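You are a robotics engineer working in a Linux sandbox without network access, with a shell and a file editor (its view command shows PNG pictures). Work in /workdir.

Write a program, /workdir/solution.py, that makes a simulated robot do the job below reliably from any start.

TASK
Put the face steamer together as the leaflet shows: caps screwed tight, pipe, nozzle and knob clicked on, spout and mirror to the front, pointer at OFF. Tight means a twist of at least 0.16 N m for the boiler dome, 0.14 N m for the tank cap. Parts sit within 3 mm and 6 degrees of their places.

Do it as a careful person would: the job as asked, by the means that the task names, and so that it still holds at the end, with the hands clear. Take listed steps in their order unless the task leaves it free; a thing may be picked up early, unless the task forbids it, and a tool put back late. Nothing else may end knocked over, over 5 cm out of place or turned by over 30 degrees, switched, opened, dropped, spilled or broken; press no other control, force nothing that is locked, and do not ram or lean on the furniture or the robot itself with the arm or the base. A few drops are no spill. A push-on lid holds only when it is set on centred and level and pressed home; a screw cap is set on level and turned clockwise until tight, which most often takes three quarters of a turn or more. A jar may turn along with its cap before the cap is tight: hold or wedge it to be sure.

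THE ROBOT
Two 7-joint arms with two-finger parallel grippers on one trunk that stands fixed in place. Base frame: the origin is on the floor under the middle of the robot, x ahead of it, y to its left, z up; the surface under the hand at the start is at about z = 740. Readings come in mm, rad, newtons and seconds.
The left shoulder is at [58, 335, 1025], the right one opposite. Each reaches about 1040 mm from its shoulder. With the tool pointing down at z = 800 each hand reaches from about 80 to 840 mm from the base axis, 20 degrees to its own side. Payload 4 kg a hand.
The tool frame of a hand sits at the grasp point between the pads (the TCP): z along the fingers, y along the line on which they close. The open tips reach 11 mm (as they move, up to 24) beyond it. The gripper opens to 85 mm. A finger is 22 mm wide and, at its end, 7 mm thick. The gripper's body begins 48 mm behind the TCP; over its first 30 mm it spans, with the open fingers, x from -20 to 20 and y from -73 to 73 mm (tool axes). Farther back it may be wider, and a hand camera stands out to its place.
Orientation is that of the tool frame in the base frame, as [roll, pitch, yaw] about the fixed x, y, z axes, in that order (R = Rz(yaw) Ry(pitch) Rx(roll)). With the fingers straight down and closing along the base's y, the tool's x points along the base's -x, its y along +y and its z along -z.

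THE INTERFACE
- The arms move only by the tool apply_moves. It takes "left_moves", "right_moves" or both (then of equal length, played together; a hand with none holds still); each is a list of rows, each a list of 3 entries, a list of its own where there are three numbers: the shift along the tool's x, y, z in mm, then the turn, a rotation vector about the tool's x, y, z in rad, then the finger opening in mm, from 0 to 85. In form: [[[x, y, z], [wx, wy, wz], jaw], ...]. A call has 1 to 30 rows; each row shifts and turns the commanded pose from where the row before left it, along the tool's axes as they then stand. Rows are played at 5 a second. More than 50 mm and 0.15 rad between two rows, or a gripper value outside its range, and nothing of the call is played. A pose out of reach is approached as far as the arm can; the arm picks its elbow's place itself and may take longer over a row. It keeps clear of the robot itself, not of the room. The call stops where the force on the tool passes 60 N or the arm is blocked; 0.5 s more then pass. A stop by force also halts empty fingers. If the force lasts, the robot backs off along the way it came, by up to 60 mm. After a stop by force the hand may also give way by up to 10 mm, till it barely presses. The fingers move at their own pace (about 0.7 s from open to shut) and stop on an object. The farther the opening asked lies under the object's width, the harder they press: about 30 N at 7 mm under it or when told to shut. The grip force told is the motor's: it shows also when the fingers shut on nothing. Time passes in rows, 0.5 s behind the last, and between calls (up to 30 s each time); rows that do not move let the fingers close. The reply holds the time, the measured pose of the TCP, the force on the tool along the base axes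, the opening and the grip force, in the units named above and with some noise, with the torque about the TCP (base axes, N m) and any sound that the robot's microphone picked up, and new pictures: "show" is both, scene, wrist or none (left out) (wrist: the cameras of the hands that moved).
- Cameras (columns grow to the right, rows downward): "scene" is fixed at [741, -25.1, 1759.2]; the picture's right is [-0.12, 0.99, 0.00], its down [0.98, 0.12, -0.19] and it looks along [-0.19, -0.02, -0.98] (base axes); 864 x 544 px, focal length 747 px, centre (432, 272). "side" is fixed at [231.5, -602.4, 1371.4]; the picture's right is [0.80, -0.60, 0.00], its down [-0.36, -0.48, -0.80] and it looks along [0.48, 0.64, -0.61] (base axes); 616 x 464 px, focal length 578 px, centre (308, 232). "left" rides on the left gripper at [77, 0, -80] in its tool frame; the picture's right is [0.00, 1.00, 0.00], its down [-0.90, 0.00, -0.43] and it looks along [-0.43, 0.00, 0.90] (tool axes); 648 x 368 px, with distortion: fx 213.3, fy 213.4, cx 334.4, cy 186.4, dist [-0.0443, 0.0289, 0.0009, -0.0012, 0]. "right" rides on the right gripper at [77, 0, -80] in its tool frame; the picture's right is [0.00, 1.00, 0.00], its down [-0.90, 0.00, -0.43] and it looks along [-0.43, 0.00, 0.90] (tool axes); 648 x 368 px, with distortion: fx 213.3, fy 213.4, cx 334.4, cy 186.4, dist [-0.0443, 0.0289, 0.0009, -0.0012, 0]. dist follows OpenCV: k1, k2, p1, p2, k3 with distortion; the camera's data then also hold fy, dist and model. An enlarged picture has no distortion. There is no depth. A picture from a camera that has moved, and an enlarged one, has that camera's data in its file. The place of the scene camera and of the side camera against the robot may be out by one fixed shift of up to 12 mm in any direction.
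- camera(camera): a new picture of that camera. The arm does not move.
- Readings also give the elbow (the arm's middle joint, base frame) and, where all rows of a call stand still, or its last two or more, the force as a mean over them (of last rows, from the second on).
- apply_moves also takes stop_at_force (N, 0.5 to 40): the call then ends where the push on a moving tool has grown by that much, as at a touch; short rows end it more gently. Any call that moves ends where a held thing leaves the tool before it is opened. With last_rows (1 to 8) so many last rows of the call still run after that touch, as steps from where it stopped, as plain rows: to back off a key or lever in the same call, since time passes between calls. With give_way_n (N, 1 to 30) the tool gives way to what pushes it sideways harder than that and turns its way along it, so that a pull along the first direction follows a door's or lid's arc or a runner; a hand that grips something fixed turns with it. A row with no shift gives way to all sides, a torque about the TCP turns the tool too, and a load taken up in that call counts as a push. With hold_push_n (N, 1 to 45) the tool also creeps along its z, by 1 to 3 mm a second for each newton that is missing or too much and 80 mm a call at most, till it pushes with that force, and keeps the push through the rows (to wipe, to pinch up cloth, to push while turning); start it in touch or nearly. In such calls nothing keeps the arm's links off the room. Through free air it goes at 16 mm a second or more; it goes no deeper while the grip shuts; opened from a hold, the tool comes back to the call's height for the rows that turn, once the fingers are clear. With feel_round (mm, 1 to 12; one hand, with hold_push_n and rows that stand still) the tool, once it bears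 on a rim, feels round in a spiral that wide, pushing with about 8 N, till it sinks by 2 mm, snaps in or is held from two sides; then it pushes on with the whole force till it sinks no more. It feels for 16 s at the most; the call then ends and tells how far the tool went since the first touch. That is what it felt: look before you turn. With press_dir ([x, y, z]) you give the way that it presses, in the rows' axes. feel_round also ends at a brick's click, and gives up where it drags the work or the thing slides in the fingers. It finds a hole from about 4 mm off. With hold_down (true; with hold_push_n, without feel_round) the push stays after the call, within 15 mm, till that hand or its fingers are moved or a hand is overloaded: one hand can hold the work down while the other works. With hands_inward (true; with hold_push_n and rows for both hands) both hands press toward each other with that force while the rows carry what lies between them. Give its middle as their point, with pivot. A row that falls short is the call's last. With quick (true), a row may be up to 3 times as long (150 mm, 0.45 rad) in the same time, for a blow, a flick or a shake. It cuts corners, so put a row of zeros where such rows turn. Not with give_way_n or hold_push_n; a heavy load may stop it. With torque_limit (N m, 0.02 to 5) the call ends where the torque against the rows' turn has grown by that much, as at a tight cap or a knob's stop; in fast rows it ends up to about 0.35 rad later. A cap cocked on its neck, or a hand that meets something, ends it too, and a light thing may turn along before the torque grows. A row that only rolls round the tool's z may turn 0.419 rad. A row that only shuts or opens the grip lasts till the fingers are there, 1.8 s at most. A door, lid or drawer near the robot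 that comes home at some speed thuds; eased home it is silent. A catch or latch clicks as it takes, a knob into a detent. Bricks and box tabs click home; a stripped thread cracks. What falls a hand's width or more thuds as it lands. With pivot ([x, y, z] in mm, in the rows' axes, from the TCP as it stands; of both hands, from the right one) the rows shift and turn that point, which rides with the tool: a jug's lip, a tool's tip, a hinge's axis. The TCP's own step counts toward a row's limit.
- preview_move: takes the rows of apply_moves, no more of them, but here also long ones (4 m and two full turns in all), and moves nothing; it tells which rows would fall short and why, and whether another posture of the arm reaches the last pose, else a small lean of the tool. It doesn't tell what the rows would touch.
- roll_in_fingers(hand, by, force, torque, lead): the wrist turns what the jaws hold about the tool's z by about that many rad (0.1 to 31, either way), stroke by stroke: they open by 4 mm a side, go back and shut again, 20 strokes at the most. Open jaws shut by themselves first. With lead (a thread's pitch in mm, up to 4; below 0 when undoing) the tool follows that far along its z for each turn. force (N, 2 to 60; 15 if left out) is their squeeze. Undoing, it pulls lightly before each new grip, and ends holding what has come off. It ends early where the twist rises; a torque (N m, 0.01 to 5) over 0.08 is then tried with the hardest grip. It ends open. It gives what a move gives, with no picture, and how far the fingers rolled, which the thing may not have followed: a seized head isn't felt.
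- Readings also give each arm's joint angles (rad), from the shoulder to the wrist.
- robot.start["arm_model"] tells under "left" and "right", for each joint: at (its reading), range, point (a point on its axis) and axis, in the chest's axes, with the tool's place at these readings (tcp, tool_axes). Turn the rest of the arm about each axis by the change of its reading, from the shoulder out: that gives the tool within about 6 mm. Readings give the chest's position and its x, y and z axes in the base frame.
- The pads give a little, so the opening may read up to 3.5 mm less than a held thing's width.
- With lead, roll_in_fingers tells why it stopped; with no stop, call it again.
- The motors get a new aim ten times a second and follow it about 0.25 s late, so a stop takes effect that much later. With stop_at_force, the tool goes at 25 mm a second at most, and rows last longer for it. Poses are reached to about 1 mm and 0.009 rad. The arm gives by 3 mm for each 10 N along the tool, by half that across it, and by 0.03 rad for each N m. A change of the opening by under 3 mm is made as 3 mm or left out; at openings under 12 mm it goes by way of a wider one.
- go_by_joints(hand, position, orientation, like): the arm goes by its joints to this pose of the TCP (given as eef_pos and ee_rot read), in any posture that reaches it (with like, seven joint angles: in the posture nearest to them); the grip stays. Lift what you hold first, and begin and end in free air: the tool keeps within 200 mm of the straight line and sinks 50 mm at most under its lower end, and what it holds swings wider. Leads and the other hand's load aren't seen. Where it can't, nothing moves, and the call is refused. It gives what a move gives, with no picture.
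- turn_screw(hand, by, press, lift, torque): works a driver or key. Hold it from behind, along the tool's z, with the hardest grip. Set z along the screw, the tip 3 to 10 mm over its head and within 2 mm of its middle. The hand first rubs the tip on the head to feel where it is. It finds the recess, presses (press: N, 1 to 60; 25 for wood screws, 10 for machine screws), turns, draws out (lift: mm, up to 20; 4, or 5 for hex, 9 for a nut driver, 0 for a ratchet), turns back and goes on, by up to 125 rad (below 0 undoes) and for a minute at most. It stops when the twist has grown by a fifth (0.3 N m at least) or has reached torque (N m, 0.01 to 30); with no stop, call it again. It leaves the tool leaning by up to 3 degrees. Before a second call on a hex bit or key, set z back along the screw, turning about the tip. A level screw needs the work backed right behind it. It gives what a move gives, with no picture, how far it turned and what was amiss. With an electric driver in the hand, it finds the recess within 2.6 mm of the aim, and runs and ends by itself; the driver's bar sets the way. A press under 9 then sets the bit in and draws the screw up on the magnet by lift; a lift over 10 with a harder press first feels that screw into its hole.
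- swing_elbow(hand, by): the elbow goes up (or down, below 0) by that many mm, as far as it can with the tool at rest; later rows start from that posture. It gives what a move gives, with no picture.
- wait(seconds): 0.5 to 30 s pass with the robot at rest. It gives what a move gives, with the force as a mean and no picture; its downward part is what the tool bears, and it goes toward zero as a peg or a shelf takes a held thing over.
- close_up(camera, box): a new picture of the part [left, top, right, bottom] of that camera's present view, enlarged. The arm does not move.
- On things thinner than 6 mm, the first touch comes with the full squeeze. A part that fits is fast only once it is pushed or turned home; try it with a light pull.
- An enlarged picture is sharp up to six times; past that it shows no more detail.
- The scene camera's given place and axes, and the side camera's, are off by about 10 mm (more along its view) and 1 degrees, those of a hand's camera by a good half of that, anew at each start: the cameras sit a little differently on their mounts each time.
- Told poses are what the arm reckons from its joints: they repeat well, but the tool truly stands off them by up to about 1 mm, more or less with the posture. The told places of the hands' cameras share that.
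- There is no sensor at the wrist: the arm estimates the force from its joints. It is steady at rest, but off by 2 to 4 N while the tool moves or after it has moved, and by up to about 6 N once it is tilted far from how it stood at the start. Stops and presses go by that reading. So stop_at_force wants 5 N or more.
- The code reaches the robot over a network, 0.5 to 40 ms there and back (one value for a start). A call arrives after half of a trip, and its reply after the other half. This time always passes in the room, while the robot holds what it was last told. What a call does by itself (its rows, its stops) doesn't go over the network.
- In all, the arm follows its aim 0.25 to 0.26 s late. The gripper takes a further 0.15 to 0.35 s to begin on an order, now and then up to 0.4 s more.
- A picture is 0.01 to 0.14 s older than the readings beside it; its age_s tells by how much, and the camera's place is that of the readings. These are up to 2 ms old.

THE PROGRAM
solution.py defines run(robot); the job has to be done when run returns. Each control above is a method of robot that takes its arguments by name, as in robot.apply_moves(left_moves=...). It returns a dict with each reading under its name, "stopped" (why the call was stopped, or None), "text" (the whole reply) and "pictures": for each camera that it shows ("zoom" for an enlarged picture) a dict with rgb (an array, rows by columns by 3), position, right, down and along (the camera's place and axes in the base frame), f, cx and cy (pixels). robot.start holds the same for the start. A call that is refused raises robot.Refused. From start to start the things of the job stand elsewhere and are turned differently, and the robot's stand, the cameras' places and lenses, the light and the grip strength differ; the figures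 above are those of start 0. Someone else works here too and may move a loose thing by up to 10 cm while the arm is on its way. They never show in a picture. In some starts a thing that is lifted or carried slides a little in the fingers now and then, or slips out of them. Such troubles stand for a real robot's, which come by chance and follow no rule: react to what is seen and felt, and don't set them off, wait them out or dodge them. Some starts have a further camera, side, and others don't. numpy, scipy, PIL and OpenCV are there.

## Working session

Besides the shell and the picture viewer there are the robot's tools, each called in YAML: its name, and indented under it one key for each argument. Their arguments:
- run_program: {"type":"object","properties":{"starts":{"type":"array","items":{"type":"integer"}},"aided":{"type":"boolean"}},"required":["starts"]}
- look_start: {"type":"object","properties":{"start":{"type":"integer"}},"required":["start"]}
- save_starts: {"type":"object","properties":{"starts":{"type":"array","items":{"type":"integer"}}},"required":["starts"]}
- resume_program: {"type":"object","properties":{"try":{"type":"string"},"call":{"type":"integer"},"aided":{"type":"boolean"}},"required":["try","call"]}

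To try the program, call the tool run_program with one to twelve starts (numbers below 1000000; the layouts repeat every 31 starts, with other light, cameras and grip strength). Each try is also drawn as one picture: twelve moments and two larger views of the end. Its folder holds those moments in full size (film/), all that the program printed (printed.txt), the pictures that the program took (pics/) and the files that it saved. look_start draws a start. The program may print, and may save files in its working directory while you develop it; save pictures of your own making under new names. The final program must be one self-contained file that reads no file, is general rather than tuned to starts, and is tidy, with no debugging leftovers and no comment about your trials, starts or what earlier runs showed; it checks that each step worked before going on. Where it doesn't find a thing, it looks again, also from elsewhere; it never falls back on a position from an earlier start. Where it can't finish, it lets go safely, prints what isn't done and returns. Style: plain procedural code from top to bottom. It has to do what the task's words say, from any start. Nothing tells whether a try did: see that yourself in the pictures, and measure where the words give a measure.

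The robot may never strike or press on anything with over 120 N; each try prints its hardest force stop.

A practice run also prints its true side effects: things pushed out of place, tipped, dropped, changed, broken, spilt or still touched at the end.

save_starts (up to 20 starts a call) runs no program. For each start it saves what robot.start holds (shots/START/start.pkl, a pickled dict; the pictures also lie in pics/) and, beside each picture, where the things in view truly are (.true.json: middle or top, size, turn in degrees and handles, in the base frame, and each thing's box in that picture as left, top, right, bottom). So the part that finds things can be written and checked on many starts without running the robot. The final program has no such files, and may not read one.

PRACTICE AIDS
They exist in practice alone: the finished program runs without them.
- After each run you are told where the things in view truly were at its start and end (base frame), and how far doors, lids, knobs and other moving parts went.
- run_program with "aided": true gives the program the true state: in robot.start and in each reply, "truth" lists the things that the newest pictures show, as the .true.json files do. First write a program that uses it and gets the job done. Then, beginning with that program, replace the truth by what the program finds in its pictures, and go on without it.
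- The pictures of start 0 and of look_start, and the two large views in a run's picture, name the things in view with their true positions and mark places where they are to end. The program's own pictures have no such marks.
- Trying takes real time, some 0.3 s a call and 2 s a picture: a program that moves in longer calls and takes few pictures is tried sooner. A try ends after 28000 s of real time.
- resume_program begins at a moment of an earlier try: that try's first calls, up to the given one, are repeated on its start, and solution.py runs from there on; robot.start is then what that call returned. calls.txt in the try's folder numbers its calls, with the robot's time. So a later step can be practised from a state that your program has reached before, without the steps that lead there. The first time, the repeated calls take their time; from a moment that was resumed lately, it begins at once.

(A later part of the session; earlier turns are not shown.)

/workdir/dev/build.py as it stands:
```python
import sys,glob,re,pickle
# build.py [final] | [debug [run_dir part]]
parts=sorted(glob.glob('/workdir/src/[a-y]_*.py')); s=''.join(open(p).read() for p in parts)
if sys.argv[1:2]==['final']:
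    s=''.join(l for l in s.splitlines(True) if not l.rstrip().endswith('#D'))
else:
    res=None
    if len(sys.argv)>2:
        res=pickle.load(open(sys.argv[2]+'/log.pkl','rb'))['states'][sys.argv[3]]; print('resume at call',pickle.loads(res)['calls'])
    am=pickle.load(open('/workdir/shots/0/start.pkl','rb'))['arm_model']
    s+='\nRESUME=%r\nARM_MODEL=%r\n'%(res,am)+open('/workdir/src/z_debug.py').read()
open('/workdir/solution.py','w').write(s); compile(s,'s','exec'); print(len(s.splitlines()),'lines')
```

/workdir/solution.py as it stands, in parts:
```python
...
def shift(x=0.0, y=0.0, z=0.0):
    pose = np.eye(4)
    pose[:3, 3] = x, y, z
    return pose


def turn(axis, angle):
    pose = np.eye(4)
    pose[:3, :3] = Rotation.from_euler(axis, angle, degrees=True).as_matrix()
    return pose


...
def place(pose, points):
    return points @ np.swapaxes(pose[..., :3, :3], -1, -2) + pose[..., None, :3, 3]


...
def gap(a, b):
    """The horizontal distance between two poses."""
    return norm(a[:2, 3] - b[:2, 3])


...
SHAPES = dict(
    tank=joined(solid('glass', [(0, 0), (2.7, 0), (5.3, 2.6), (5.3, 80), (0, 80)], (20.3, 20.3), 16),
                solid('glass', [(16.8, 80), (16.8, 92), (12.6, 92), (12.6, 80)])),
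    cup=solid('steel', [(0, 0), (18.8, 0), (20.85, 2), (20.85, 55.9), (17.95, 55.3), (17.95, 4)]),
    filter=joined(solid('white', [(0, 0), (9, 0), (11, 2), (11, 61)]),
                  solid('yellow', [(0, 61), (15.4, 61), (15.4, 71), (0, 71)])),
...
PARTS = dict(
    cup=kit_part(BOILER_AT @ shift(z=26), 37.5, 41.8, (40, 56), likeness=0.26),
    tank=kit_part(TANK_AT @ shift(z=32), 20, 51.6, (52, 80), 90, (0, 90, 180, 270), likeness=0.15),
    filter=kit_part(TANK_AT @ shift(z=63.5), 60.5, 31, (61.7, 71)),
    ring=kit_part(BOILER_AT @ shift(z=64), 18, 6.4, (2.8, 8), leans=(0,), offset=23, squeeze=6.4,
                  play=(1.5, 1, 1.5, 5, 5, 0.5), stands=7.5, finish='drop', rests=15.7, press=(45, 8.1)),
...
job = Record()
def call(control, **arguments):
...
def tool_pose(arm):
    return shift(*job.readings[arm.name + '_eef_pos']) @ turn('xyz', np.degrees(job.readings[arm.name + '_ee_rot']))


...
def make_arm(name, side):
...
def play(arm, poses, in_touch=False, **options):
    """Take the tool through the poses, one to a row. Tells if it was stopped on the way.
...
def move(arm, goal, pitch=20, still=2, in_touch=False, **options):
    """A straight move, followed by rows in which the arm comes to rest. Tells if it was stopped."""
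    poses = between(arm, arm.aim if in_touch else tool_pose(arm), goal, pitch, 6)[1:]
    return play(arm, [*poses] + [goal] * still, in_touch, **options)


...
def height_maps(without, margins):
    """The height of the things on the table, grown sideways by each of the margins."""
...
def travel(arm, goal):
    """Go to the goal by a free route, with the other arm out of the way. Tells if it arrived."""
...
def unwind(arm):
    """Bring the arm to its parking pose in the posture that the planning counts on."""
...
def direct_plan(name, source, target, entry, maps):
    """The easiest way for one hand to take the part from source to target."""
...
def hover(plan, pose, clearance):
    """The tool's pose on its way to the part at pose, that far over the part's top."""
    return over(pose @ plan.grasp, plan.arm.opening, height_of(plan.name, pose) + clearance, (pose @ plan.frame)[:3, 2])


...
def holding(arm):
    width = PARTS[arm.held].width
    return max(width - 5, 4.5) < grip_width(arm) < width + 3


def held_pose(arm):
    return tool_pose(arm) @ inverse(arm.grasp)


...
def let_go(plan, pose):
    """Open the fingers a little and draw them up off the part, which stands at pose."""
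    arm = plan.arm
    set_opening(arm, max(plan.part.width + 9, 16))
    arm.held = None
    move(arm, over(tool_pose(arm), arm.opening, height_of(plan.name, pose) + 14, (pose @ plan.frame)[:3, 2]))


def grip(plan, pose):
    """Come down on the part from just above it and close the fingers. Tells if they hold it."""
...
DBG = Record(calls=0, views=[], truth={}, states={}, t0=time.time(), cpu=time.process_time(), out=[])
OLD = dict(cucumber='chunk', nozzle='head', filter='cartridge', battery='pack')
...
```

View /workdir/runs/013_start1/film.png

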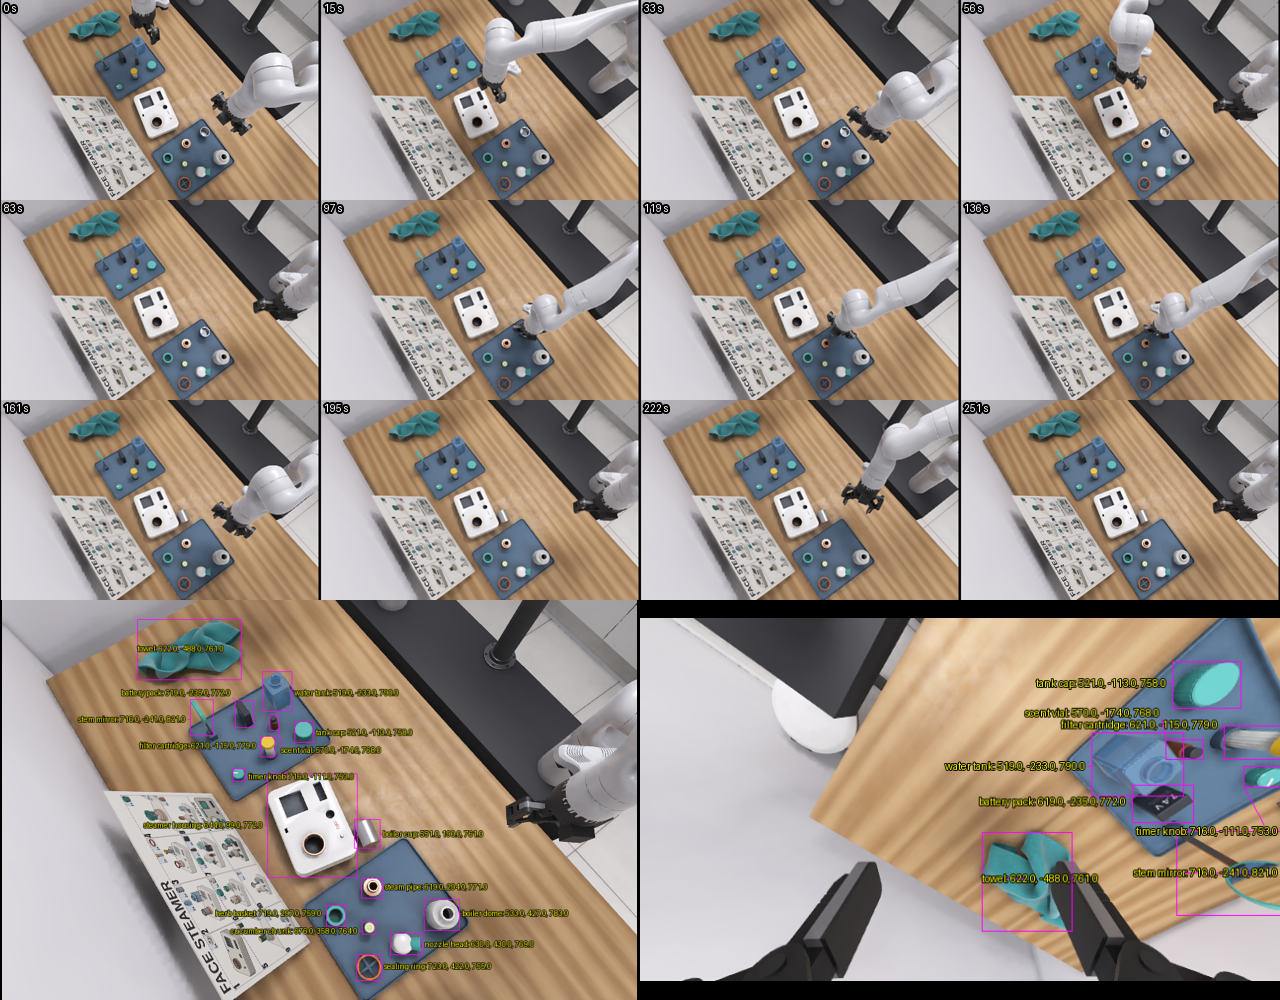

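```bash
cd /workdir; python3 dev/build.py >/dev/null; cat >> solution.py <<'E'

def run(robot):
    vars(job).update(robot=robot, readings=dict(robot.start), housing=None, trays=[], loose={}, fitted={}, last_seen={}, clicks=0)
    job.arms = [make_arm('left', 1), make_arm('right', -1)]
    for a in job.arms: unwind(a)
    def truth():
        r = call('camera', camera='scene'); return r['truth']
    def pose(t):
        c = np.array(t['centre'], float); c[2] = t['foot_top_z'][0]; return shift(*c) @ turn('z', t['yaw'])
    T = truth(); job.housing = pose(DBG.truth['housing'])
    job.loose = {n: pose(DBG.truth[OLD.get(n, n)]) @ shift(y=10 * (n == 'nozzle')) for n in PARTS if OLD.get(n, n) in DBG.truth}
    try:
      for name, zones in (('cup', ((40, 56), (18, 50))), ('tank', ((52, 80), (42, 76))), ('pipe', ((14, 40), (8, 40))), ('dome', ((32, 56), (28, 56)))):
        for k in range(8):
            part = PARTS[name]; part.zone = zones[k % 2]; key = OLD.get(name, name)
            t = DBG.truth[key]
            if t['tilt'] > 10: print(name, 'lies', t); job.loose.pop(name); break
            job.loose[name] = p = pose(t)
            job.far_edge = 900
            plan = direct_plan(name, p, p, 0, height_maps(name, (2, 5, 10))); arm = plan.arm
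            arm.opening = part.width + 14
            travel(arm, hover(plan, p, 14)); call('camera', camera=arm.name)
            if gap(pose(DBG.truth[key]), p) > 3: print('moved'); continue
            if not grip(plan, p): print('no grip'); let_go(plan, p); continue
            t0 = job.readings['time']; tool = tool_pose(arm); out = []
            for n, leg in enumerate(([(0, 0, 9), (0, 0, 18), (0, 0, 28), (0, 0, 40), (0, 0, 55)], [(8, 0, 70), (8, 8, 100), (-8, 8, 70), (0, 0, 40), (8, 8, 70), (0, 0, 100), (0, 0, 70), (0, 0, 40)], [(0, 0, 40)] * 15)):
                st = play(arm, [shift(*d) @ tool for d in leg])
                call('camera', camera=arm.name); t = DBG.truth[key]
                d = np.array(t['centre']) - place(held_pose(arm), np.array([[0, 0, t['size'][2] / 2 if t['tilt'] < 3 else np.ptp(SHAPES[name]['points'][:, 2]) / 2]]))[0]
                out.append('t%.1f %s tilt %s' % (job.readings['time'] - t0, d.round(), t['tilt']))
                if st or not holding(arm): out.append('OUT'); break
            print('CYCLE', name, part.zone, ' | '.join(out))
            if holding(arm): move(arm, shift(z=-1) @ tool, pitch=3, stop_at_force=7)
            let_go(plan, p); call('camera', camera=arm.name)
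    except Exception: print(traceback.format_exc())
    print(' ' * 1600)
E
```

```text
(no output)
```

run_program:
  starts: [1,4,32,35]
  aided: true

```text
start 1: the program ran to its end; ended at 736 s after 487 calls; force stops 0; side effects: none; picture: runs/014_start1/film.png
truly, at the start (base frame, mm): steamer housing middle [644.0, 99.0, 772.0], turned -103.0 degrees; boiler cup middle [524.0, 302.0, 772.0], turned -92.0 degrees; sealing ring middle [723.0, 422.0, 755.0], turned -92.0 degrees; herb basket middle [719.0, 297.0, 759.0], turned -92.0 degrees; cucumber chunk middle [676.0, 358.0, 764.0], turned -92.0 degrees; water tank middle [519.0, -233.0, 790.0], turned -91.0 degrees; filter cartridge middle [621.0, -115.0, 779.0], turned -91.0 degrees; battery pack middle [619.0, -235.0, 772.0], turned -91.0 degrees; scent vial middle [570.0, -174.0, 768.0], turned -91.0 degrees; stem mirror middle [716.0, -241.0, 821.0], turned -91.0 degrees; boiler dome middle [533.0, 427.0, 783.0], turned -92.0 degrees; steam pipe middle [619.0, 294.0, 771.0], turned -92.0 degrees; nozzle head middle [630.0, 430.0, 769.0], turned -127.0 degrees; tank cap middle [521.0, -113.0, 758.0], turned -91.0 degrees; timer knob middle [716.0, -111.0, 753.0], turned -41.0 degrees; blue tank tray middle [615.0, -175.0, 752.0], turned -91.0 degrees
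truly, at the end (base frame, mm): steamer housing middle [644.0, 99.0, 772.0], turned -103.0 degrees; boiler cup middle [524.0, 305.0, 772.0], turned -95.0 degrees; sealing ring middle [723.0, 422.0, 755.0], turned -92.0 degrees; herb basket middle [719.0, 297.0, 759.0], turned -92.0 degrees; cucumber chunk middle [676.0, 358.0, 764.0], turned -92.0 degrees; water tank middle [520.0, -238.0, 790.0], turned -91.0 degrees; filter cartridge middle [621.0, -115.0, 779.0], turned -91.0 degrees; battery pack middle [619.0, -235.0, 772.0], turned -91.0 degrees; scent vial middle [570.0, -174.0, 768.0], turned -91.0 degrees; stem mirror middle [716.0, -241.0, 821.0], turned -91.0 degrees; boiler dome middle [531.0, 429.0, 783.0], turned -92.0 degrees; steam pipe middle [619.0, 293.0, 771.0], turned -97.0 degrees; nozzle head middle [630.0, 430.0, 769.0], turned -127.0 degrees; tank cap middle [521.0, -113.0, 758.0], turned -91.0 degrees; timer knob middle [716.0, -111.0, 753.0], turned -41.0 degrees; blue boiler tray middle [626.0, 359.0, 746.0], turned -92.0 degrees
.] tilt 0 | t3.7 [-1.  0. -0.] tilt 0 | t7.3 [-0. -0.  0.] tilt 0
[417 632]   grip 59.10 43.50 [-0.07 -0.5   0.34  0.21 -0.17 -0.43]
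CYCLE dome (28, 56) t1.5 [-1. -0.  0.] tilt 0 | t3.7 [-1. -0.  0.] tilt 0 | t7.3 [-1.  0.  1.] tilt 0
[432 654]   grip 59.60 44.10 [-1.07 -0.34 -0.36  0.09 -0.11  0.29]
CYCLE dome (32, 56) t1.6 [-0.  0. -0.] tilt 0 | t3.7 [0. 0. 1.] tilt 0 | t7.3 [-0. -0. -0.] tilt 0
[447 677]   grip 59.60 44.10 [-0.09  0.18 -0.56  0.09 -0.11  0.29]
CYCLE dome (28, 56) t1.5 [0. 0. 0.] tilt 0 | t3.7 [0. 0. 1.] tilt 0 | t7.3 [ 1. -0.  1.] tilt 0
[462 699]   grip 59.60 43.20 [-0.35 -0.19  0.34  0.09  0.11  0.41]
CYCLE dome (32, 56) t1.6 [-0.  0. -1.] tilt 0 | t3.8 [ 0.  0. -0.] tilt 0 | t7.3 [-1. -0.  0.] tilt 0
[477 722]   grip 59.10 43.40 [-0.08 -0.27  0.14  0.32 -0.23 -0.31]
CYCLE dome (28, 56) t1.5 [-0.  1. -0.] tilt 0 | t3.7 [1. 0. 0.] tilt 0 | t7.3 [ 0. -0. -0.] tilt 0

start 4: the program ran to its end; ended at 731 s after 478 calls; force stops 0; side effects: none; picture: runs/014_start4/film.png
truly, at the start (base frame, mm): steamer housing middle [645.0, -48.0, 772.0], turned -81.0 degrees; boiler cup middle [568.0, 150.0, 772.0], turned -91.0 degrees; sealing ring middle [765.0, 272.0, 755.0], turned -91.0 degrees; herb basket middle [763.0, 147.0, 759.0], turned -91.0 degrees; cucumber chunk middle [719.0, 208.0, 764.0], turned -91.0 degrees; water tank middle [569.0, -386.0, 790.0], turned -92.0 degrees; filter cartridge middle [672.0, -269.0, 779.0], turned -92.0 degrees; battery pack middle [669.0, -389.0, 772.0], turned -92.0 degrees; scent vial middle [620.0, -328.0, 768.0], turned -92.0 degrees; stem mirror middle [765.0, -397.0, 821.0], turned -92.0 degrees; boiler dome middle [575.0, 275.0, 783.0], turned -91.0 degrees; steam pipe middle [663.0, 144.0, 771.0], turned -91.0 degrees; nozzle head middle [672.0, 279.0, 769.0], turned -126.0 degrees; tank cap middle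 [572.0, -266.0, 758.0], turned -92.0 degrees; timer knob middle [767.0, -267.0, 753.0], turned -42.0 degrees
truly, at the end (base frame, mm): steamer housing middle [645.0, -48.0, 772.0], turned -81.0 degrees; boiler cup middle [601.0, 215.0, 772.0], turned -85.0 degrees; sealing ring middle [765.0, 272.0, 755.0], turned -91.0 degrees; herb basket middle [763.0, 147.0, 759.0], turned -91.0 degrees; cucumber chunk middle [719.0, 208.0, 764.0], turned -91.0 degrees; water tank middle [563.0, -386.0, 790.0], turned -92.0 degrees; filter cartridge middle [672.0, -269.0, 779.0], turned -92.0 degrees; battery pack middle [669.0, -389.0, 772.0], turned -92.0 degrees; scent vial middle [620.0, -328.0, 768.0], turned -92.0 degrees; stem mirror middle [765.0, -397.0, 821.0], turned -92.0 degrees; boiler dome middle [576.0, 274.0, 783.0], turned -95.0 degrees; steam pipe middle [664.0, 143.0, 771.0], turned -91.0 degrees; nozzle head middle [672.0, 279.0, 769.0], turned -126.0 degrees; tank cap middle [572.0, -266.0, 758.0], turned -92.0 degrees; timer knob middle [767.0, -267.0, 753.0], turned -42.0 degrees; blue boiler tray middle [669.0, 209.0, 746.0], turned -91.0 degrees
.] tilt 0 | t3.7 [-0. -0.  0.] tilt 0 | t7.2 [-0. -0. -0.] tilt 0
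[408 627]   grip 59.60 32.70 [-0.23  0.2  -0.06  0.21 -0.17  0.09]
CYCLE dome (28, 56) t1.5 [-0. -1. -0.] tilt 1 | t3.7 [-0.  0. -0.] tilt 0 | t7.3 [ 0. -0.  0.] tilt 0
[423 649]   grip 59.60 32.90 [-0.71  0.   -0.66  0.03 -0.29 -0.13]
CYCLE dome (32, 56) t1.5 [0. 0. 0.] tilt 0 | t3.7 [-0.  1. -1.] tilt 0 | t7.2 [ 0.  1. -0.] tilt 0
[438 672]   grip 59.60 32.30 [ 0.   -0.14  0.14  0.03  0.17  0.28]
CYCLE dome (28, 56) t1.5 [0. 0. 0.] tilt 0 | t3.7 [0. 0. 0.] tilt 0 | t7.2 [0. 0. 0.] tilt 0
[453 694]   grip 59.60 32.90 [ 0.64 -0.78 -0.26  0.09 -0.   -0.01]
CYCLE dome (32, 56) t1.6 [-1.  1.  1.] tilt 0 | t3.7 [ 0. -0. -0.] tilt 0 | t7.3 [-0. -0.  0.] tilt 0
[468 717]   grip 59.60 32.60 [-0.14  0.14  0.14 -0.09 -0.23 -0.13]
CYCLE dome (28, 56) t1.5 [-0. -0. -0.] tilt 0 | t3.7 [-1. -0. -0.] tilt 0 | t7.3 [-0.  0. -0.] tilt 0

start 32: the program ran to its end; ended at 714 s after 482 calls; force stops 0; side effects: none; picture: runs/014_start32/film.png
truly, at the start (base frame, mm): steamer housing middle [644.0, 99.0, 772.0], turned -103.0 degrees; boiler cup middle [524.0, 302.0, 772.0], turned -92.0 degrees; sealing ring middle [723.0, 422.0, 755.0], turned -92.0 degrees; herb basket middle [719.0, 297.0, 759.0], turned -92.0 degrees; cucumber chunk middle [676.0, 358.0, 764.0], turned -92.0 degrees; water tank middle [519.0, -233.0, 790.0], turned -91.0 degrees; filter cartridge middle [621.0, -115.0, 779.0], turned -91.0 degrees; battery pack middle [619.0, -235.0, 772.0], turned -91.0 degrees; scent vial middle [570.0, -174.0, 768.0], turned -91.0 degrees; stem mirror middle [716.0, -241.0, 821.0], turned -91.0 degrees; boiler dome middle [533.0, 427.0, 783.0], turned -92.0 degrees; steam pipe middle [619.0, 294.0, 771.0], turned -92.0 degrees; nozzle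 head middle [630.0, 430.0, 769.0], turned -127.0 degrees; tank cap middle [521.0, -113.0, 758.0], turned -91.0 degrees; timer knob middle [716.0, -111.0, 753.0], turned -41.0 degrees; blue tank tray middle [615.0, -175.0, 752.0], turned -91.0 degrees
truly, at the end (base frame, mm): steamer housing middle [644.0, 99.0, 772.0], turned -103.0 degrees; boiler cup middle [524.0, 309.0, 772.0], turned -93.0 degrees; sealing ring middle [723.0, 422.0, 755.0], turned -92.0 degrees; herb basket middle [719.0, 297.0, 759.0], turned -92.0 degrees; cucumber chunk middle [676.0, 358.0, 764.0], turned -92.0 degrees; water tank middle [520.0, -229.0, 790.0], turned -91.0 degrees; filter cartridge middle [621.0, -115.0, 779.0], turned -91.0 degrees; battery pack middle [619.0, -235.0, 772.0], turned -91.0 degrees; scent vial middle [570.0, -174.0, 768.0], turned -91.0 degrees; stem mirror middle [716.0, -241.0, 821.0], turned -91.0 degrees; boiler dome middle [528.0, 438.0, 783.0], turned -93.0 degrees; steam pipe middle [616.0, 308.0, 771.0], turned -92.0 degrees; nozzle head middle [630.0, 430.0, 769.0], turned -127.0 degrees; tank cap middle [521.0, -113.0, 758.0], turned -91.0 degrees; timer knob middle [716.0, -111.0, 753.0], turned -41.0 degrees; blue boiler tray middle [626.0, 359.0, 746.0], turned -92.0 degrees
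 | t3.6 [-1.  1.  1.] tilt 0 | t7.2 [-1.  1.  1.] tilt 0
[412 610]   grip 59.10 39.70 [-0.95  0.29  0.54  0.02  0.    0.01]
CYCLE dome (28, 56) t1.5 [-0.  1.  0.] tilt 0 | t3.6 [-0.  1. -0.] tilt 0 | t7.1 [-0.  1.  0.] tilt 0
[427 633]   grip 59.10 39.90 [ 0.22  0.23 -0.66  0.21 -0.11  0.01]
CYCLE dome (32, 56) t1.6 [-1.  1.  0.] tilt 0 | t3.7 [-1.  1.  0.] tilt 0 | t7.2 [-1.  1. -0.] tilt 0
[442 655]   grip 59.70 40.00 [-1.17  0.75 -0.66 -0.21 -0.29 -0.08]
CYCLE dome (28, 56) t1.5 [ 0.  1. -0.] tilt 0 | t3.6 [-0.  2.  0.] tilt 0 | t7.2 [-0.  1.  0.] tilt 0
[457 677]   grip 59.70 40.50 [-0.13 -0.18 -0.06  0.03  0.4  -0.13]
CYCLE dome (32, 56) t1.6 [-0.  1. -0.] tilt 0 | t3.7 [0. 1. 0.] tilt 0 | t7.2 [-0.  2.  1.] tilt 0
[472 700]   grip 59.70 39.80 [-0.67 -0.23  0.54 -0.21  0.   -0.08]
CYCLE dome (28, 56) t1.5 [-0.  1.  0.] tilt 0 | t3.7 [-0.  1.  0.] tilt 0 | t7.2 [-0.  1.  1.] tilt 0

start 35: the program ran to its end; ended at 739 s after 487 calls; force stops 0; side effects: none; picture: runs/014_start35/film.png
truly, at the start (base frame, mm): steamer housing middle [645.0, -48.0, 772.0], turned -81.0 degrees; boiler cup middle [568.0, 150.0, 772.0], turned -91.0 degrees; sealing ring middle [765.0, 272.0, 755.0], turned -91.0 degrees; herb basket middle [763.0, 147.0, 759.0], turned -91.0 degrees; cucumber chunk middle [719.0, 208.0, 764.0], turned -91.0 degrees; water tank middle [569.0, -386.0, 790.0], turned -92.0 degrees; filter cartridge middle [672.0, -269.0, 779.0], turned -92.0 degrees; battery pack middle [669.0, -389.0, 772.0], turned -92.0 degrees; scent vial middle [620.0, -328.0, 768.0], turned -92.0 degrees; stem mirror middle [765.0, -397.0, 821.0], turned -92.0 degrees; boiler dome middle [575.0, 275.0, 783.0], turned -91.0 degrees; steam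 pipe middle [663.0, 144.0, 771.0], turned -91.0 degrees; nozzle head middle [672.0, 279.0, 769.0], turned -126.0 degrees; tank cap middle [572.0, -266.0, 758.0], turned -92.0 degrees; timer knob middle [767.0, -267.0, 753.0], turned -42.0 degrees
truly, at the end (base frame, mm): steamer housing middle [645.0, -48.0, 772.0], turned -81.0 degrees; boiler cup middle [569.0, 150.0, 772.0], turned -90.0 degrees; sealing ring middle [765.0, 272.0, 755.0], turned -91.0 degrees; herb basket middle [763.0, 147.0, 759.0], turned -91.0 degrees; cucumber chunk middle [719.0, 208.0, 764.0], turned -91.0 degrees; water tank middle [565.0, -386.0, 790.0], turned -92.0 degrees; filter cartridge middle [672.0, -269.0, 779.0], turned -92.0 degrees; battery pack middle [669.0, -389.0, 772.0], turned -92.0 degrees; scent vial middle [620.0, -328.0, 768.0], turned -92.0 degrees; stem mirror middle [765.0, -397.0, 821.0], turned -92.0 degrees; boiler dome middle [580.0, 276.0, 783.0], turned -92.0 degrees; steam pipe middle [662.0, 140.0, 771.0], turned -91.0 degrees; nozzle head middle [672.0, 279.0, 769.0], turned -126.0 degrees; tank cap middle [572.0, -266.0, 758.0], turned -92.0 degrees; timer knob middle [767.0, -267.0, 753.0], turned -42.0 degrees; blue boiler tray middle [669.0, 209.0, 746.0], turned -91.0 degrees
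.] tilt 0 | t3.7 [-0.  0. -0.] tilt 0 | t7.3 [-0. -1.  0.] tilt 0
[417 637]   grip 58.90 36.30 [-0.72  0.09 -1.06  0.03  0.17 -0.2 ]
CYCLE dome (28, 56) t1.5 [2. 0. 1.] tilt 0 | t3.7 [1. 0. 0.] tilt 0 | t7.2 [1. 0. 0.] tilt 0
[432 659]   grip 58.90 36.10 [ 0.3   0.05 -0.76 -0.21 -0.11 -0.03]
CYCLE dome (32, 56) t1.5 [ 0. -0. -0.] tilt 0 | t3.7 [ 0.  0. -0.] tilt 0 | t7.2 [ 0. -0.  0.] tilt 0
[447 681]   grip 58.90 35.70 [ 0.64 -0.2  -0.66  0.09  0.29  0.03]
CYCLE dome (28, 56) t1.5 [-0. -1. -0.] tilt 0 | t3.7 [ 0. -1. -0.] tilt 0 | t7.2 [-1.  0. -0.] tilt 0
[462 704]   grip 59.10 35.20 [ 0.28  0.14 -0.36  0.21  0.29  0.  ]
CYCLE dome (32, 56) t1.6 [ 1. -0.  0.] tilt 0 | t3.7 [-0.  0.  0.] tilt 0 | t7.3 [ 1. -1.  0.] tilt 0
[477 725]   grip 59.10 35.70 [-0.75  0.3  -0.96 -0.09 -0.11  0.  ]
CYCLE dome (28, 56) t1.6 [0. 0. 0.] tilt 0 | t3.7 [ 0. -0. -0.] tilt 0 | t7.3 [ 0. -1. -0.] tilt 0
```

```bash
cd /workdir; for s in 1 4 32 35; do echo == $s; grep -h "CYCLE\|lies\|moved\|no grip\|Error" runs/014_start$s/printed.txt | cut -c1-170; done
```

```text
== 1
CYCLE cup (40, 56) t1.5 [ 0.  1. -0.] tilt 0 | t3.7 [-0. -0. -1.] tilt 0 | t7.3 [ 0. -0. -0.] tilt 0
CYCLE cup (18, 50) t1.6 [ 1. -0. -0.] tilt 0 | t3.8 [ 1. -0.  0.] tilt 0 | t7.3 [1. 1. 0.] tilt 0
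CYCLE cup (40, 56) t1.5 [1. 0. 1.] tilt 0 | t3.7 [ 1.  1. -0.] tilt 0 | t7.3 [-0.  1. -0.] tilt 0
CYCLE cup (18, 50) t1.6 [ 0. -0. -0.] tilt 0 | t3.7 [1. 1. 0.] tilt 0 | t7.3 [ 1.  0. -0.] tilt 0
CYCLE cup (40, 56) t1.5 [-1.  0.  0.] tilt 0 | t3.7 [-0. -0.  1.] tilt 0 | t7.3 [ 0. -0.  0.] tilt 0
CYCLE cup (18, 50) t1.6 [-0. -0.  0.] tilt 0 | t3.8 [0. 0. 0.] tilt 0 | t7.4 [0. 0. 0.] tilt 0
CYCLE cup (40, 56) t1.6 [-1.  0. -1.] tilt 0 | t3.8 [-1. -1.  0.] tilt 1 | t7.4 [-1. -0. -0.] tilt 0
CYCLE cup (18, 50) t1.5 [-0.  0. -0.] tilt 0 | t3.7 [0. 0. 0.] tilt 0 | t7.3 [-0. -0. -0.] tilt 0
CYCLE tank (52, 80) t1.5 [-0.  0.  0.] tilt 0 | t3.7 [-0. -1. -0.] tilt 0 | t7.2 [-0. -1.  0.] tilt 0
CYCLE tank (42, 76) t1.6 [ 0.  0. -0.] tilt 0 | t3.7 [ 0. -0. -0.] tilt 1 | t7.3 [-0. -0. -0.] tilt 0
CYCLE tank (52, 80) t1.5 [-0. -0.  0.] tilt 0 | t3.9 [-0. -0. -0.] tilt 0 | t7.4 [-0. -1. -0.] tilt 0
CYCLE tank (42, 76) t1.5 [1. 0. 0.] tilt 0 | t3.7 [ 0.  0. -0.] tilt 0 | t7.2 [0. 0. 0.] tilt 0
CYCLE tank (52, 80) t1.5 [-0. -0. -0.] tilt 0 | t3.7 [ 1. -0. -1.] tilt 0 | t7.3 [ 0. -0. -0.] tilt 0
CYCLE tank (42, 76) t1.5 [ 0. -0. -0.] tilt 0 | t3.7 [-0. -0.  0.] tilt 0 | t7.3 [-0. -0. -0.] tilt 0
CYCLE tank (52, 80) t1.5 [ 1.  0. -0.] tilt 0 | t3.7 [-0. -0.  0.] tilt 0 | t7.3 [ 1. -1.  0.] tilt 0
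CYCLE tank (42, 76) t1.6 [-0. -0.  0.] tilt 0 | t3.7 [-1. -0.  0.] tilt 0 | t7.3 [-0. -0.  1.] tilt 0
CYCLE pipe (14, 40) t1.5 [ 1. -0. -0.] tilt 0 | t3.7 [-0. -0. -0.] tilt 0 | t7.3 [-0.  1. -0.] tilt 0
CYCLE pipe (8, 40) t1.6 [-0.  0. -0.] tilt 0 | t3.7 [0. 0. 0.] tilt 0 | t7.3 [-0.  0.  1.] tilt 0
CYCLE pipe (14, 40) t1.5 [-0.  0. -0.] tilt 0 | t3.7 [-0.  0. -0.] tilt 0 | t7.3 [-0.  0. -0.] tilt 0
CYCLE pipe (8, 40) t1.6 [-0. -0. -0.] tilt 0 | t3.8 [-0.  0.  0.] tilt 0 | t7.3 [-0.  0.  0.] tilt 0
CYCLE pipe (14, 40) t1.5 [-0.  0.  0.] tilt 0 | t3.7 [-0.  0. -0.] tilt 0 | t7.3 [-0.  1. -0.] tilt 0
CYCLE pipe (8, 40) t1.5 [-0. -0. -0.] tilt 0 | t3.8 [-1.  0. -0.] tilt 0 | t7.4 [-0.  0. -0.] tilt 0
CYCLE pipe (14, 40) t1.5 [ 0. -0.  1.] tilt 0 | t3.7 [0. 0. 1.] tilt 0 | t7.3 [ 0. -0.  0.] tilt 0
CYCLE pipe (8, 40) t1.5 [-0.  0.  0.] tilt 0 | t3.7 [ 0. -0.  0.] tilt 0 | t7.3 [-0.  0.  0.] tilt 0
CYCLE dome (32, 56) t1.6 [-1.  0. -0.] tilt 0 | t3.9 [-0.  1. -0.] tilt 0 | t7.5 [-1. -0. -0.] tilt 0
CYCLE dome (28, 56) t1.5 [ 0. -0. -0.] tilt 0 | t3.7 [1. 0. 0.] tilt 0 | t7.2 [ 0. -0. -1.] tilt 0
CYCLE dome (32, 56) t1.5 [-0.  0. -0.] tilt 0 | t3.7 [-1.  0. -0.] tilt 0 | t7.3 [-0. -0.  0.] tilt 0
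CYCLE dome (28, 56) t1.5 [-1. -0.  0.] tilt 0 | t3.7 [-1. -0.  0.] tilt 0 | t7.3 [-1.  0.  1.] tilt 0
CYCLE dome (32, 56) t1.6 [-0.  0. -0.] tilt 0 | t3.7 [0. 0. 1.] tilt 0 | t7.3 [-0. -0. -0.] tilt 0
CYCLE dome (28, 56) t1.5 [0. 0. 0.] tilt 0 | t3.7 [0. 0. 1.] tilt 0 | t7.3 [ 1. -0.  1.] tilt 0
CYCLE dome (32, 56) t1.6 [-0.  0. -1.] tilt 0 | t3.8 [ 0.  0. -0.] tilt 0 | t7.3 [-1. -0.  0.] tilt 0
CYCLE dome (28, 56) t1.5 [-0.  1. -0.] tilt 0 | t3.7 [1. 0. 0.] tilt 0 | t7.3 [ 0. -0. -0.] tilt 0
== 4
CYCLE cup (40, 56) t1.5 [ 0. -0. -0.] tilt 0 | t3.6 [-0. -0. -0.] tilt 0 | t7.2 [-0.  0. -0.] tilt 0
CYCLE cup (18, 50) t1.5 [1. 0. 0.] tilt 0 | t3.7 [ 0. -0. -0.] tilt 0 | t7.2 [-0. -0. -0.] tilt 0
CYCLE cup (40, 56) t1.5 [ 1. -0.  1.] tilt 0 | t3.7 [-0.  0.  1.] tilt 1 | t7.2 [ 0. -0.  0.] tilt 0
CYCLE cup (18, 50) t1.5 [ 0. -0. -0.] tilt 0 | t3.7 [ 1. -0.  0.] tilt 0 | t7.2 [-0. -1.  0.] tilt 0
CYCLE cup (40, 56) t1.5 [-0. -0.  0.] tilt 1 | t3.7 [1. 0. 1.] tilt 0 | t7.2 [ 0.  0. -0.] tilt 0
CYCLE cup (18, 50) t1.5 [-0. -0.  0.] tilt 0 | t3.7 [ 0.  0. -1.] tilt 0 | t7.2 [-0. -1.  0.] tilt 0
CYCLE cup (40, 56) t1.5 [-0. -0. -0.] tilt 0 | t3.8 [-0.  0.  0.] tilt 0 | t7.4 [-0. -0. -0.] tilt 0
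CYCLE cup (18, 50) t1.6 [ 0.  0. -0.] tilt 0 | t3.7 [-0. -0.  0.] tilt 0 | t7.3 [ 1.  0. -0.] tilt 0
CYCLE tank (52, 80) t1.5 [-0. -0. -0.] tilt 0 | t3.7 [-1. -0. -0.] tilt 0 | t7.2 [-1.  0. -0.] tilt 0
CYCLE tank (42, 76) t1.5 [-1.  0.  1.] tilt 0 | t3.7 [-0.  0.  1.] tilt 0 | t7.2 [-1. -0.  1.] tilt 0
CYCLE tank (52, 80) t1.5 [-0. -0.  0.] tilt 0 | t3.8 [-0.  0. -0.] tilt 0 | t7.4 [-0.  0. -0.] tilt 0
CYCLE tank (42, 76) t1.6 [-1.  0.  0.] tilt 0 | t3.7 [-0. -0. -0.] tilt 0 | t7.3 [-0. -0. -0.] tilt 0
CYCLE tank (52, 80) t1.5 [-0.  0.  0.] tilt 0 | t3.7 [-1. -0. -0.] tilt 0 | t7.2 [-1.  1.  1.] tilt 0
CYCLE tank (42, 76) t1.6 [-1. -0. -0.] tilt 0 | t3.7 [-0.  0.  0.] tilt 0 | t7.3 [-1. -0. -0.] tilt 0
CYCLE tank (52, 80) t1.7 [-0. -0.  0.] tilt 0 | t3.9 [-1. -0. -1.] tilt 0 | t7.4 [-1.  0. -0.] tilt 0
CYCLE tank (42, 76) t1.5 [-0.  1. -0.] tilt 0 | t3.6 [-0.  0.  0.] tilt 0 | t7.2 [-1.  0.  0.] tilt 0
CYCLE pipe (14, 40) t1.6 [ 0. -0.  0.] tilt 0 | t3.7 [ 0. -0.  0.] tilt 0 | t7.3 [0. 0. 1.] tilt 0
CYCLE pipe (8, 40) t1.6 [-0. -0.  0.] tilt 0 | t3.7 [-0. -0.  0.] tilt 0 | t7.3 [-0.  0. -1.] tilt 0
CYCLE pipe (14, 40) t1.5 [-0. -0.  1.] tilt 0 | t3.7 [ 0. -0.  1.] tilt 0 | t7.2 [-0.  0. -0.] tilt 0
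CYCLE pipe (8, 40) t1.5 [ 0. -1. -2.] tilt 1 | t3.7 [ 0. -1. -2.] tilt 1 | t7.2 [ 1. -1. -1.] tilt 1
CYCLE pipe (14, 40) t1.6 [-0. -1. -0.] tilt 0 | t3.7 [-0. -1.  0.] tilt 0 | t7.3 [-1. -1.  0.] tilt 0
CYCLE pipe (8, 40) t1.5 [ 0.  0. -0.] tilt 0 | t3.6 [-0. -0. -0.] tilt 0 | t7.2 [-0. -1.  0.] tilt 0
CYCLE pipe (14, 40) t1.5 [ 0. -0. -0.] tilt 0 | t3.6 [ 1. -0.  0.] tilt 0 | t7.2 [ 0. -0.  0.] tilt 0
CYCLE pipe (8, 40) t1.5 [-0. -1. -0.] tilt 0 | t3.6 [-0. -0. -0.] tilt 0 | t7.2 [-0. -0.  0.] tilt 0
no grip
CYCLE dome (28, 56) t1.5 [ 0.  0. -0.] tilt 0 | t3.7 [1. 0. 0.] tilt 0 | t7.3 [ 1.  0. -0.] tilt 0
CYCLE dome (32, 56) t1.5 [-0.  0.  0.] tilt 0 | t3.7 [-0. -0.  0.] tilt 0 | t7.2 [-0. -0. -0.] tilt 0
CYCLE dome (28, 56) t1.5 [-0. -1. -0.] tilt 1 | t3.7 [-0.  0. -0.] tilt 0 | t7.3 [ 0. -0.  0.] tilt 0
CYCLE dome (32, 56) t1.5 [0. 0. 0.] tilt 0 | t3.7 [-0.  1. -1.] tilt 0 | t7.2 [ 0.  1. -0.] tilt 0
CYCLE dome (28, 56) t1.5 [0. 0. 0.] tilt 0 | t3.7 [0. 0. 0.] tilt 0 | t7.2 [0. 0. 0.] tilt 0
CYCLE dome (32, 56) t1.6 [-1.  1.  1.] tilt 0 | t3.7 [ 0. -0. -0.] tilt 0 | t7.3 [-0. -0.  0.] tilt 0
CYCLE dome (28, 56) t1.5 [-0. -0. -0.] tilt 0 | t3.7 [-1. -0. -0.] tilt 0 | t7.3 [-0.  0. -0.] tilt 0
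== 32
CYCLE cup (40, 56) t1.5 [-0.  1.  0.] tilt 1 | t3.7 [ 0.  1. -0.] tilt 1 | t7.2 [ 0.  1. -0.] tilt 1
CYCLE cup (18, 50) t1.6 [  0.  -2. -55.] tilt 0 | OUT
CYCLE cup (40, 56) t1.5 [-0.  1. -0.] tilt 0 | t3.6 [ 0.  0. -0.] tilt 0 | t7.2 [ 0.  1. -0.] tilt 0
CYCLE cup (18, 50) t1.5 [-0.  1.  0.] tilt 0 | t3.7 [-1.  1. -0.] tilt 0 | t7.2 [-0.  1.  0.] tilt 0
CYCLE cup (40, 56) t1.5 [-0.  1.  0.] tilt 0 | t3.7 [0. 1. 0.] tilt 0 | t7.2 [-1.  1.  0.] tilt 0
CYCLE cup (18, 50) t1.6 [0. 1. 0.] tilt 1 | t3.8 [0. 1. 0.] tilt 0 | t7.4 [-0.  1. -0.] tilt 0
CYCLE cup (40, 56) t1.5 [-0.  1.  0.] tilt 0 | t3.6 [0. 1. 0.] tilt 0 | t7.2 [0. 1. 1.] tilt 0
CYCLE cup (18, 50) t1.5 [0. 1. 0.] tilt 0 | t3.7 [-0.  1.  0.] tilt 0 | t7.2 [0. 1. 0.] tilt 0
CYCLE tank (52, 80) t1.5 [-0. -0. -0.] tilt 0 | t3.6 [-1.  0. -0.] tilt 0 | t7.2 [ 0.  0. -0.] tilt 0
CYCLE tank (42, 76) t1.5 [-0.  0. -0.] tilt 0 | t3.7 [-0.  0.  0.] tilt 0 | t7.2 [ 0.  1. -0.] tilt 0
CYCLE tank (52, 80) t1.5 [ 0. -0. -0.] tilt 0 | t3.7 [-0.  0. -0.] tilt 0 | t7.2 [-0.  0. -0.] tilt 0
CYCLE tank (42, 76) t1.5 [0. 1. 0.] tilt 1 | t3.7 [-1.  1.  0.] tilt 0 | t7.2 [0. 1. 1.] tilt 0
CYCLE tank (52, 80) t1.6 [ 0.  0. -0.] tilt 0 | t3.8 [0. 1. 0.] tilt 0 | t7.3 [ 0.  0. -0.] tilt 0
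CYCLE tank (42, 76) t1.5 [ 0. -0. -0.] tilt 1 | t3.6 [-0. -0.  0.] tilt 1 | t7.2 [0. 0. 0.] tilt 1
CYCLE tank (52, 80) t1.5 [ 0.  0. -0.] tilt 0 | t3.6 [-1.  1. -5.] tilt 0 | t7.2 [-1. -0. -5.] tilt 0
CYCLE tank (42, 76) t1.6 [ 0.  0. -0.] tilt 0 | t3.7 [ 1. -0. -4.] tilt 0 | t7.2 [-0.  0. -4.] tilt 0
CYCLE pipe (14, 40) t1.5 [ 0.  1. -0.] tilt 0 | t3.7 [-1.  2. -0.] tilt 0 | t7.2 [0. 1. 0.] tilt 0
CYCLE pipe (8, 40) t1.5 [1. 2. 0.] tilt 0 | t3.6 [ 0.  2. -0.] tilt 0 | t7.1 [1. 1. 0.] tilt 0
CYCLE pipe (14, 40) t1.5 [-0.  2. -1.] tilt 0 | t3.8 [-0.  1. -1.] tilt 0 | t7.3 [-0.  1. -1.] tilt 0
CYCLE pipe (8, 40) t1.6 [ 0.  2. -0.] tilt 0 | t3.7 [0. 1. 0.] tilt 0 | t7.2 [ 0.  2. -1.] tilt 0
CYCLE pipe (14, 40) t1.5 [-1.  1. -0.] tilt 0 | t3.7 [-1.  1.  0.] tilt 0 | t7.2 [-1.  1.  0.] tilt 0
CYCLE pipe (8, 40) t1.5 [-0.  1.  0.] tilt 0 | t3.8 [-0.  1. -0.] tilt 0 | t7.3 [0. 1. 0.] tilt 0
CYCLE pipe (14, 40) t1.6 [-1.  1.  1.] tilt 0 | t3.7 [-0.  1.  1.] tilt 0 | t7.2 [-0.  1.  0.] tilt 0
CYCLE pipe (8, 40) t1.5 [-1.  1.  0.] tilt 0 | t3.7 [-1.  1.  0.] tilt 1 | t7.2 [-0.  1. -1.] tilt 1
CYCLE dome (32, 56) t1.5 [-1.  1. -0.] tilt 0 | t3.6 [-1.  1.  0.] tilt 0 | t7.2 [-1.  1.  0.] tilt 0
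CYCLE dome (28, 56) t1.5 [-1.  2.  1.] tilt 0 | t3.6 [-1.  1.  0.] tilt 0 | t7.2 [-1.  1.  0.] tilt 0
CYCLE dome (32, 56) t1.5 [-0.  2. -0.] tilt 0 | t3.6 [-1.  1.  1.] tilt 0 | t7.2 [-1.  1.  1.] tilt 0
CYCLE dome (28, 56) t1.5 [-0.  1.  0.] tilt 0 | t3.6 [-0.  1. -0.] tilt 0 | t7.1 [-0.  1.  0.] tilt 0
CYCLE dome (32, 56) t1.6 [-1.  1.  0.] tilt 0 | t3.7 [-1.  1.  0.] tilt 0 | t7.2 [-1.  1. -0.] tilt 0
CYCLE dome (28, 56) t1.5 [ 0.  1. -0.] tilt 0 | t3.6 [-0.  2.  0.] tilt 0 | t7.2 [-0.  1.  0.] tilt 0
CYCLE dome (32, 56) t1.6 [-0.  1. -0.] tilt 0 | t3.7 [0. 1. 0.] tilt 0 | t7.2 [-0.  2.  1.] tilt 0
CYCLE dome (28, 56) t1.5 [-0.  1.  0.] tilt 0 | t3.7 [-0.  1.  0.] tilt 0 | t7.2 [-0.  1.  1.] tilt 0
== 35
CYCLE cup (40, 56) t1.5 [ 0. -0.  0.] tilt 0 | t3.6 [ 0. -0.  0.] tilt 0 | t7.2 [-0.  0. -0.] tilt 0
CYCLE cup (18, 50) t1.6 [-1. -1. -0.] tilt 0 | t3.7 [-1. -0. -0.] tilt 0 | t7.3 [-1.  0. -0.] tilt 0
CYCLE cup (40, 56) t1.6 [-0.  0.  0.] tilt 0 | t3.7 [-1. -1. -1.] tilt 0 | t7.3 [-0.  0.  0.] tilt 0
CYCLE cup (18, 50) t1.5 [ 0. -1.  0.] tilt 0 | t3.7 [-0. -0.  0.] tilt 0 | t7.3 [0. 0. 0.] tilt 0
CYCLE cup (40, 56) t1.5 [-0.  0.  0.] tilt 0 | t3.7 [-0. -0. -0.] tilt 0 | t7.3 [-1. -1. -0.] tilt 0
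CYCLE cup (18, 50) t1.5 [-0. -0. -0.] tilt 1 | t3.6 [1. 0. 0.] tilt 0 | t7.2 [-0.  0.  0.] tilt 0
CYCLE cup (40, 56) t1.5 [ 0. -1. -1.] tilt 0 | t3.6 [-0. -1. -0.] tilt 0 | t7.2 [ 0. -1. -0.] tilt 0
CYCLE cup (18, 50) t1.5 [ 0. -1. -0.] tilt 0 | t3.7 [ 0.  0. -0.] tilt 0 | t7.2 [ 0. -0.  0.] tilt 0
CYCLE tank (52, 80) t1.5 [-1. -0. -0.] tilt 0 | t3.7 [-1. -1.  0.] tilt 0 | t7.2 [-0. -1. -0.] tilt 0
CYCLE tank (42, 76) t1.5 [-0. -0.  0.] tilt 0 | t3.6 [ 0. -0.  0.] tilt 0 | t7.2 [-1. -1. -1.] tilt 0
CYCLE tank (52, 80) t1.5 [-0. -0.  0.] tilt 0 | t3.8 [-0.  1.  0.] tilt 0 | t7.4 [0. 0. 0.] tilt 0
CYCLE tank (42, 76) t1.5 [-0.  1.  0.] tilt 0 | t3.7 [ 0.  1. -0.] tilt 0 | t7.2 [ 0.  1. -0.] tilt 0
CYCLE tank (52, 80) t1.5 [-0. -1.  0.] tilt 0 | t3.7 [-1. -1.  1.] tilt 0 | t7.3 [-0. -0.  0.] tilt 0
CYCLE tank (42, 76) t1.5 [0. 1. 1.] tilt 0 | t3.7 [-1.  1.  0.] tilt 0 | t7.2 [0. 1. 0.] tilt 1
CYCLE tank (52, 80) t1.6 [-0. -0.  0.] tilt 0 | t3.7 [-0. -0.  0.] tilt 0 | t7.3 [-1.  0. -0.] tilt 0
CYCLE tank (42, 76) t1.5 [-0.  1.  0.] tilt 0 | t3.6 [-0.  0.  0.] tilt 0 | t7.2 [-1.  1.  0.] tilt 0
CYCLE pipe (14, 40) t1.5 [-1. -0.  0.] tilt 0 | t3.7 [-1. -0.  0.] tilt 0 | t7.3 [-0. -0. -0.] tilt 0
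CYCLE pipe (8, 40) t1.5 [ 0.  0. -0.] tilt 0 | t3.7 [ 0.  0. -0.] tilt 0 | t7.2 [-0. -1.  1.] tilt 0
CYCLE pipe (14, 40) t1.6 [ 0. -0.  0.] tilt 0 | t3.7 [-0. -1. -0.] tilt 0 | t7.3 [ 0. -1.  0.] tilt 0
CYCLE pipe (8, 40) t1.5 [-0. -0. -1.] tilt 0 | t3.6 [-0. -0. -0.] tilt 0 | t7.2 [-0. -1. -0.] tilt 0
CYCLE pipe (14, 40) t1.7 [ 1. -0.  0.] tilt 0 | t3.8 [ 0.  0. -0.] tilt 0 | t7.4 [ 1. -0. -0.] tilt 0
CYCLE pipe (8, 40) t1.6 [ 0. -0. -0.] tilt 0 | t3.7 [ 0.  0. -0.] tilt 0 | t7.3 [0. 0. 0.] tilt 0
CYCLE pipe (14, 40) t1.5 [-1. -1. -0.] tilt 0 | t3.7 [ 0. -0.  0.] tilt 0 | t7.2 [-0. -1.  1.] tilt 0
CYCLE pipe (8, 40) t1.5 [-0. -0.  0.] tilt 0 | t3.7 [-0. -1. -0.] tilt 0 | t7.2 [ 0.  0. -0.] tilt 1
CYCLE dome (32, 56) t1.5 [ 0. -0.  1.] tilt 0 | t3.7 [-0. -1.  1.] tilt 0 | t7.2 [ 0. -1.  1.] tilt 0
CYCLE dome (28, 56) t1.6 [-1. -1. -0.] tilt 0 | t3.7 [-2. -0. -0.] tilt 0 | t7.3 [-1. -0. -1.] tilt 0
CYCLE dome (32, 56) t1.6 [ 0.  0. -0.] tilt 0 | t3.7 [-0.  0. -0.] tilt 0 | t7.3 [-0. -1.  0.] tilt 0
CYCLE dome (28, 56) t1.5 [2. 0. 1.] tilt 0 | t3.7 [1. 0. 0.] tilt 0 | t7.2 [1. 0. 0.] tilt 0
CYCLE dome (32, 56) t1.5 [ 0. -0. -0.] tilt 0 | t3.7 [ 0.  0. -0.] tilt 0 | t7.2 [ 0. -0.  0.] tilt 0
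CYCLE dome (28, 56) t1.5 [-0. -1. -0.] tilt 0 | t3.7 [ 0. -1. -0.] tilt 0 | t7.2 [-1.  0. -0.] tilt 0
CYCLE dome (32, 56) t1.6 [ 1. -0.  0.] tilt 0 | t3.7 [-0.  0.  0.] tilt 0 | t7.3 [ 1. -1.  0.] tilt 0
CYCLE dome (28, 56) t1.6 [0. 0. 0.] tilt 0 | t3.7 [ 0. -0. -0.] tilt 0 | t7.3 [ 0. -1. -0.] tilt 0
```

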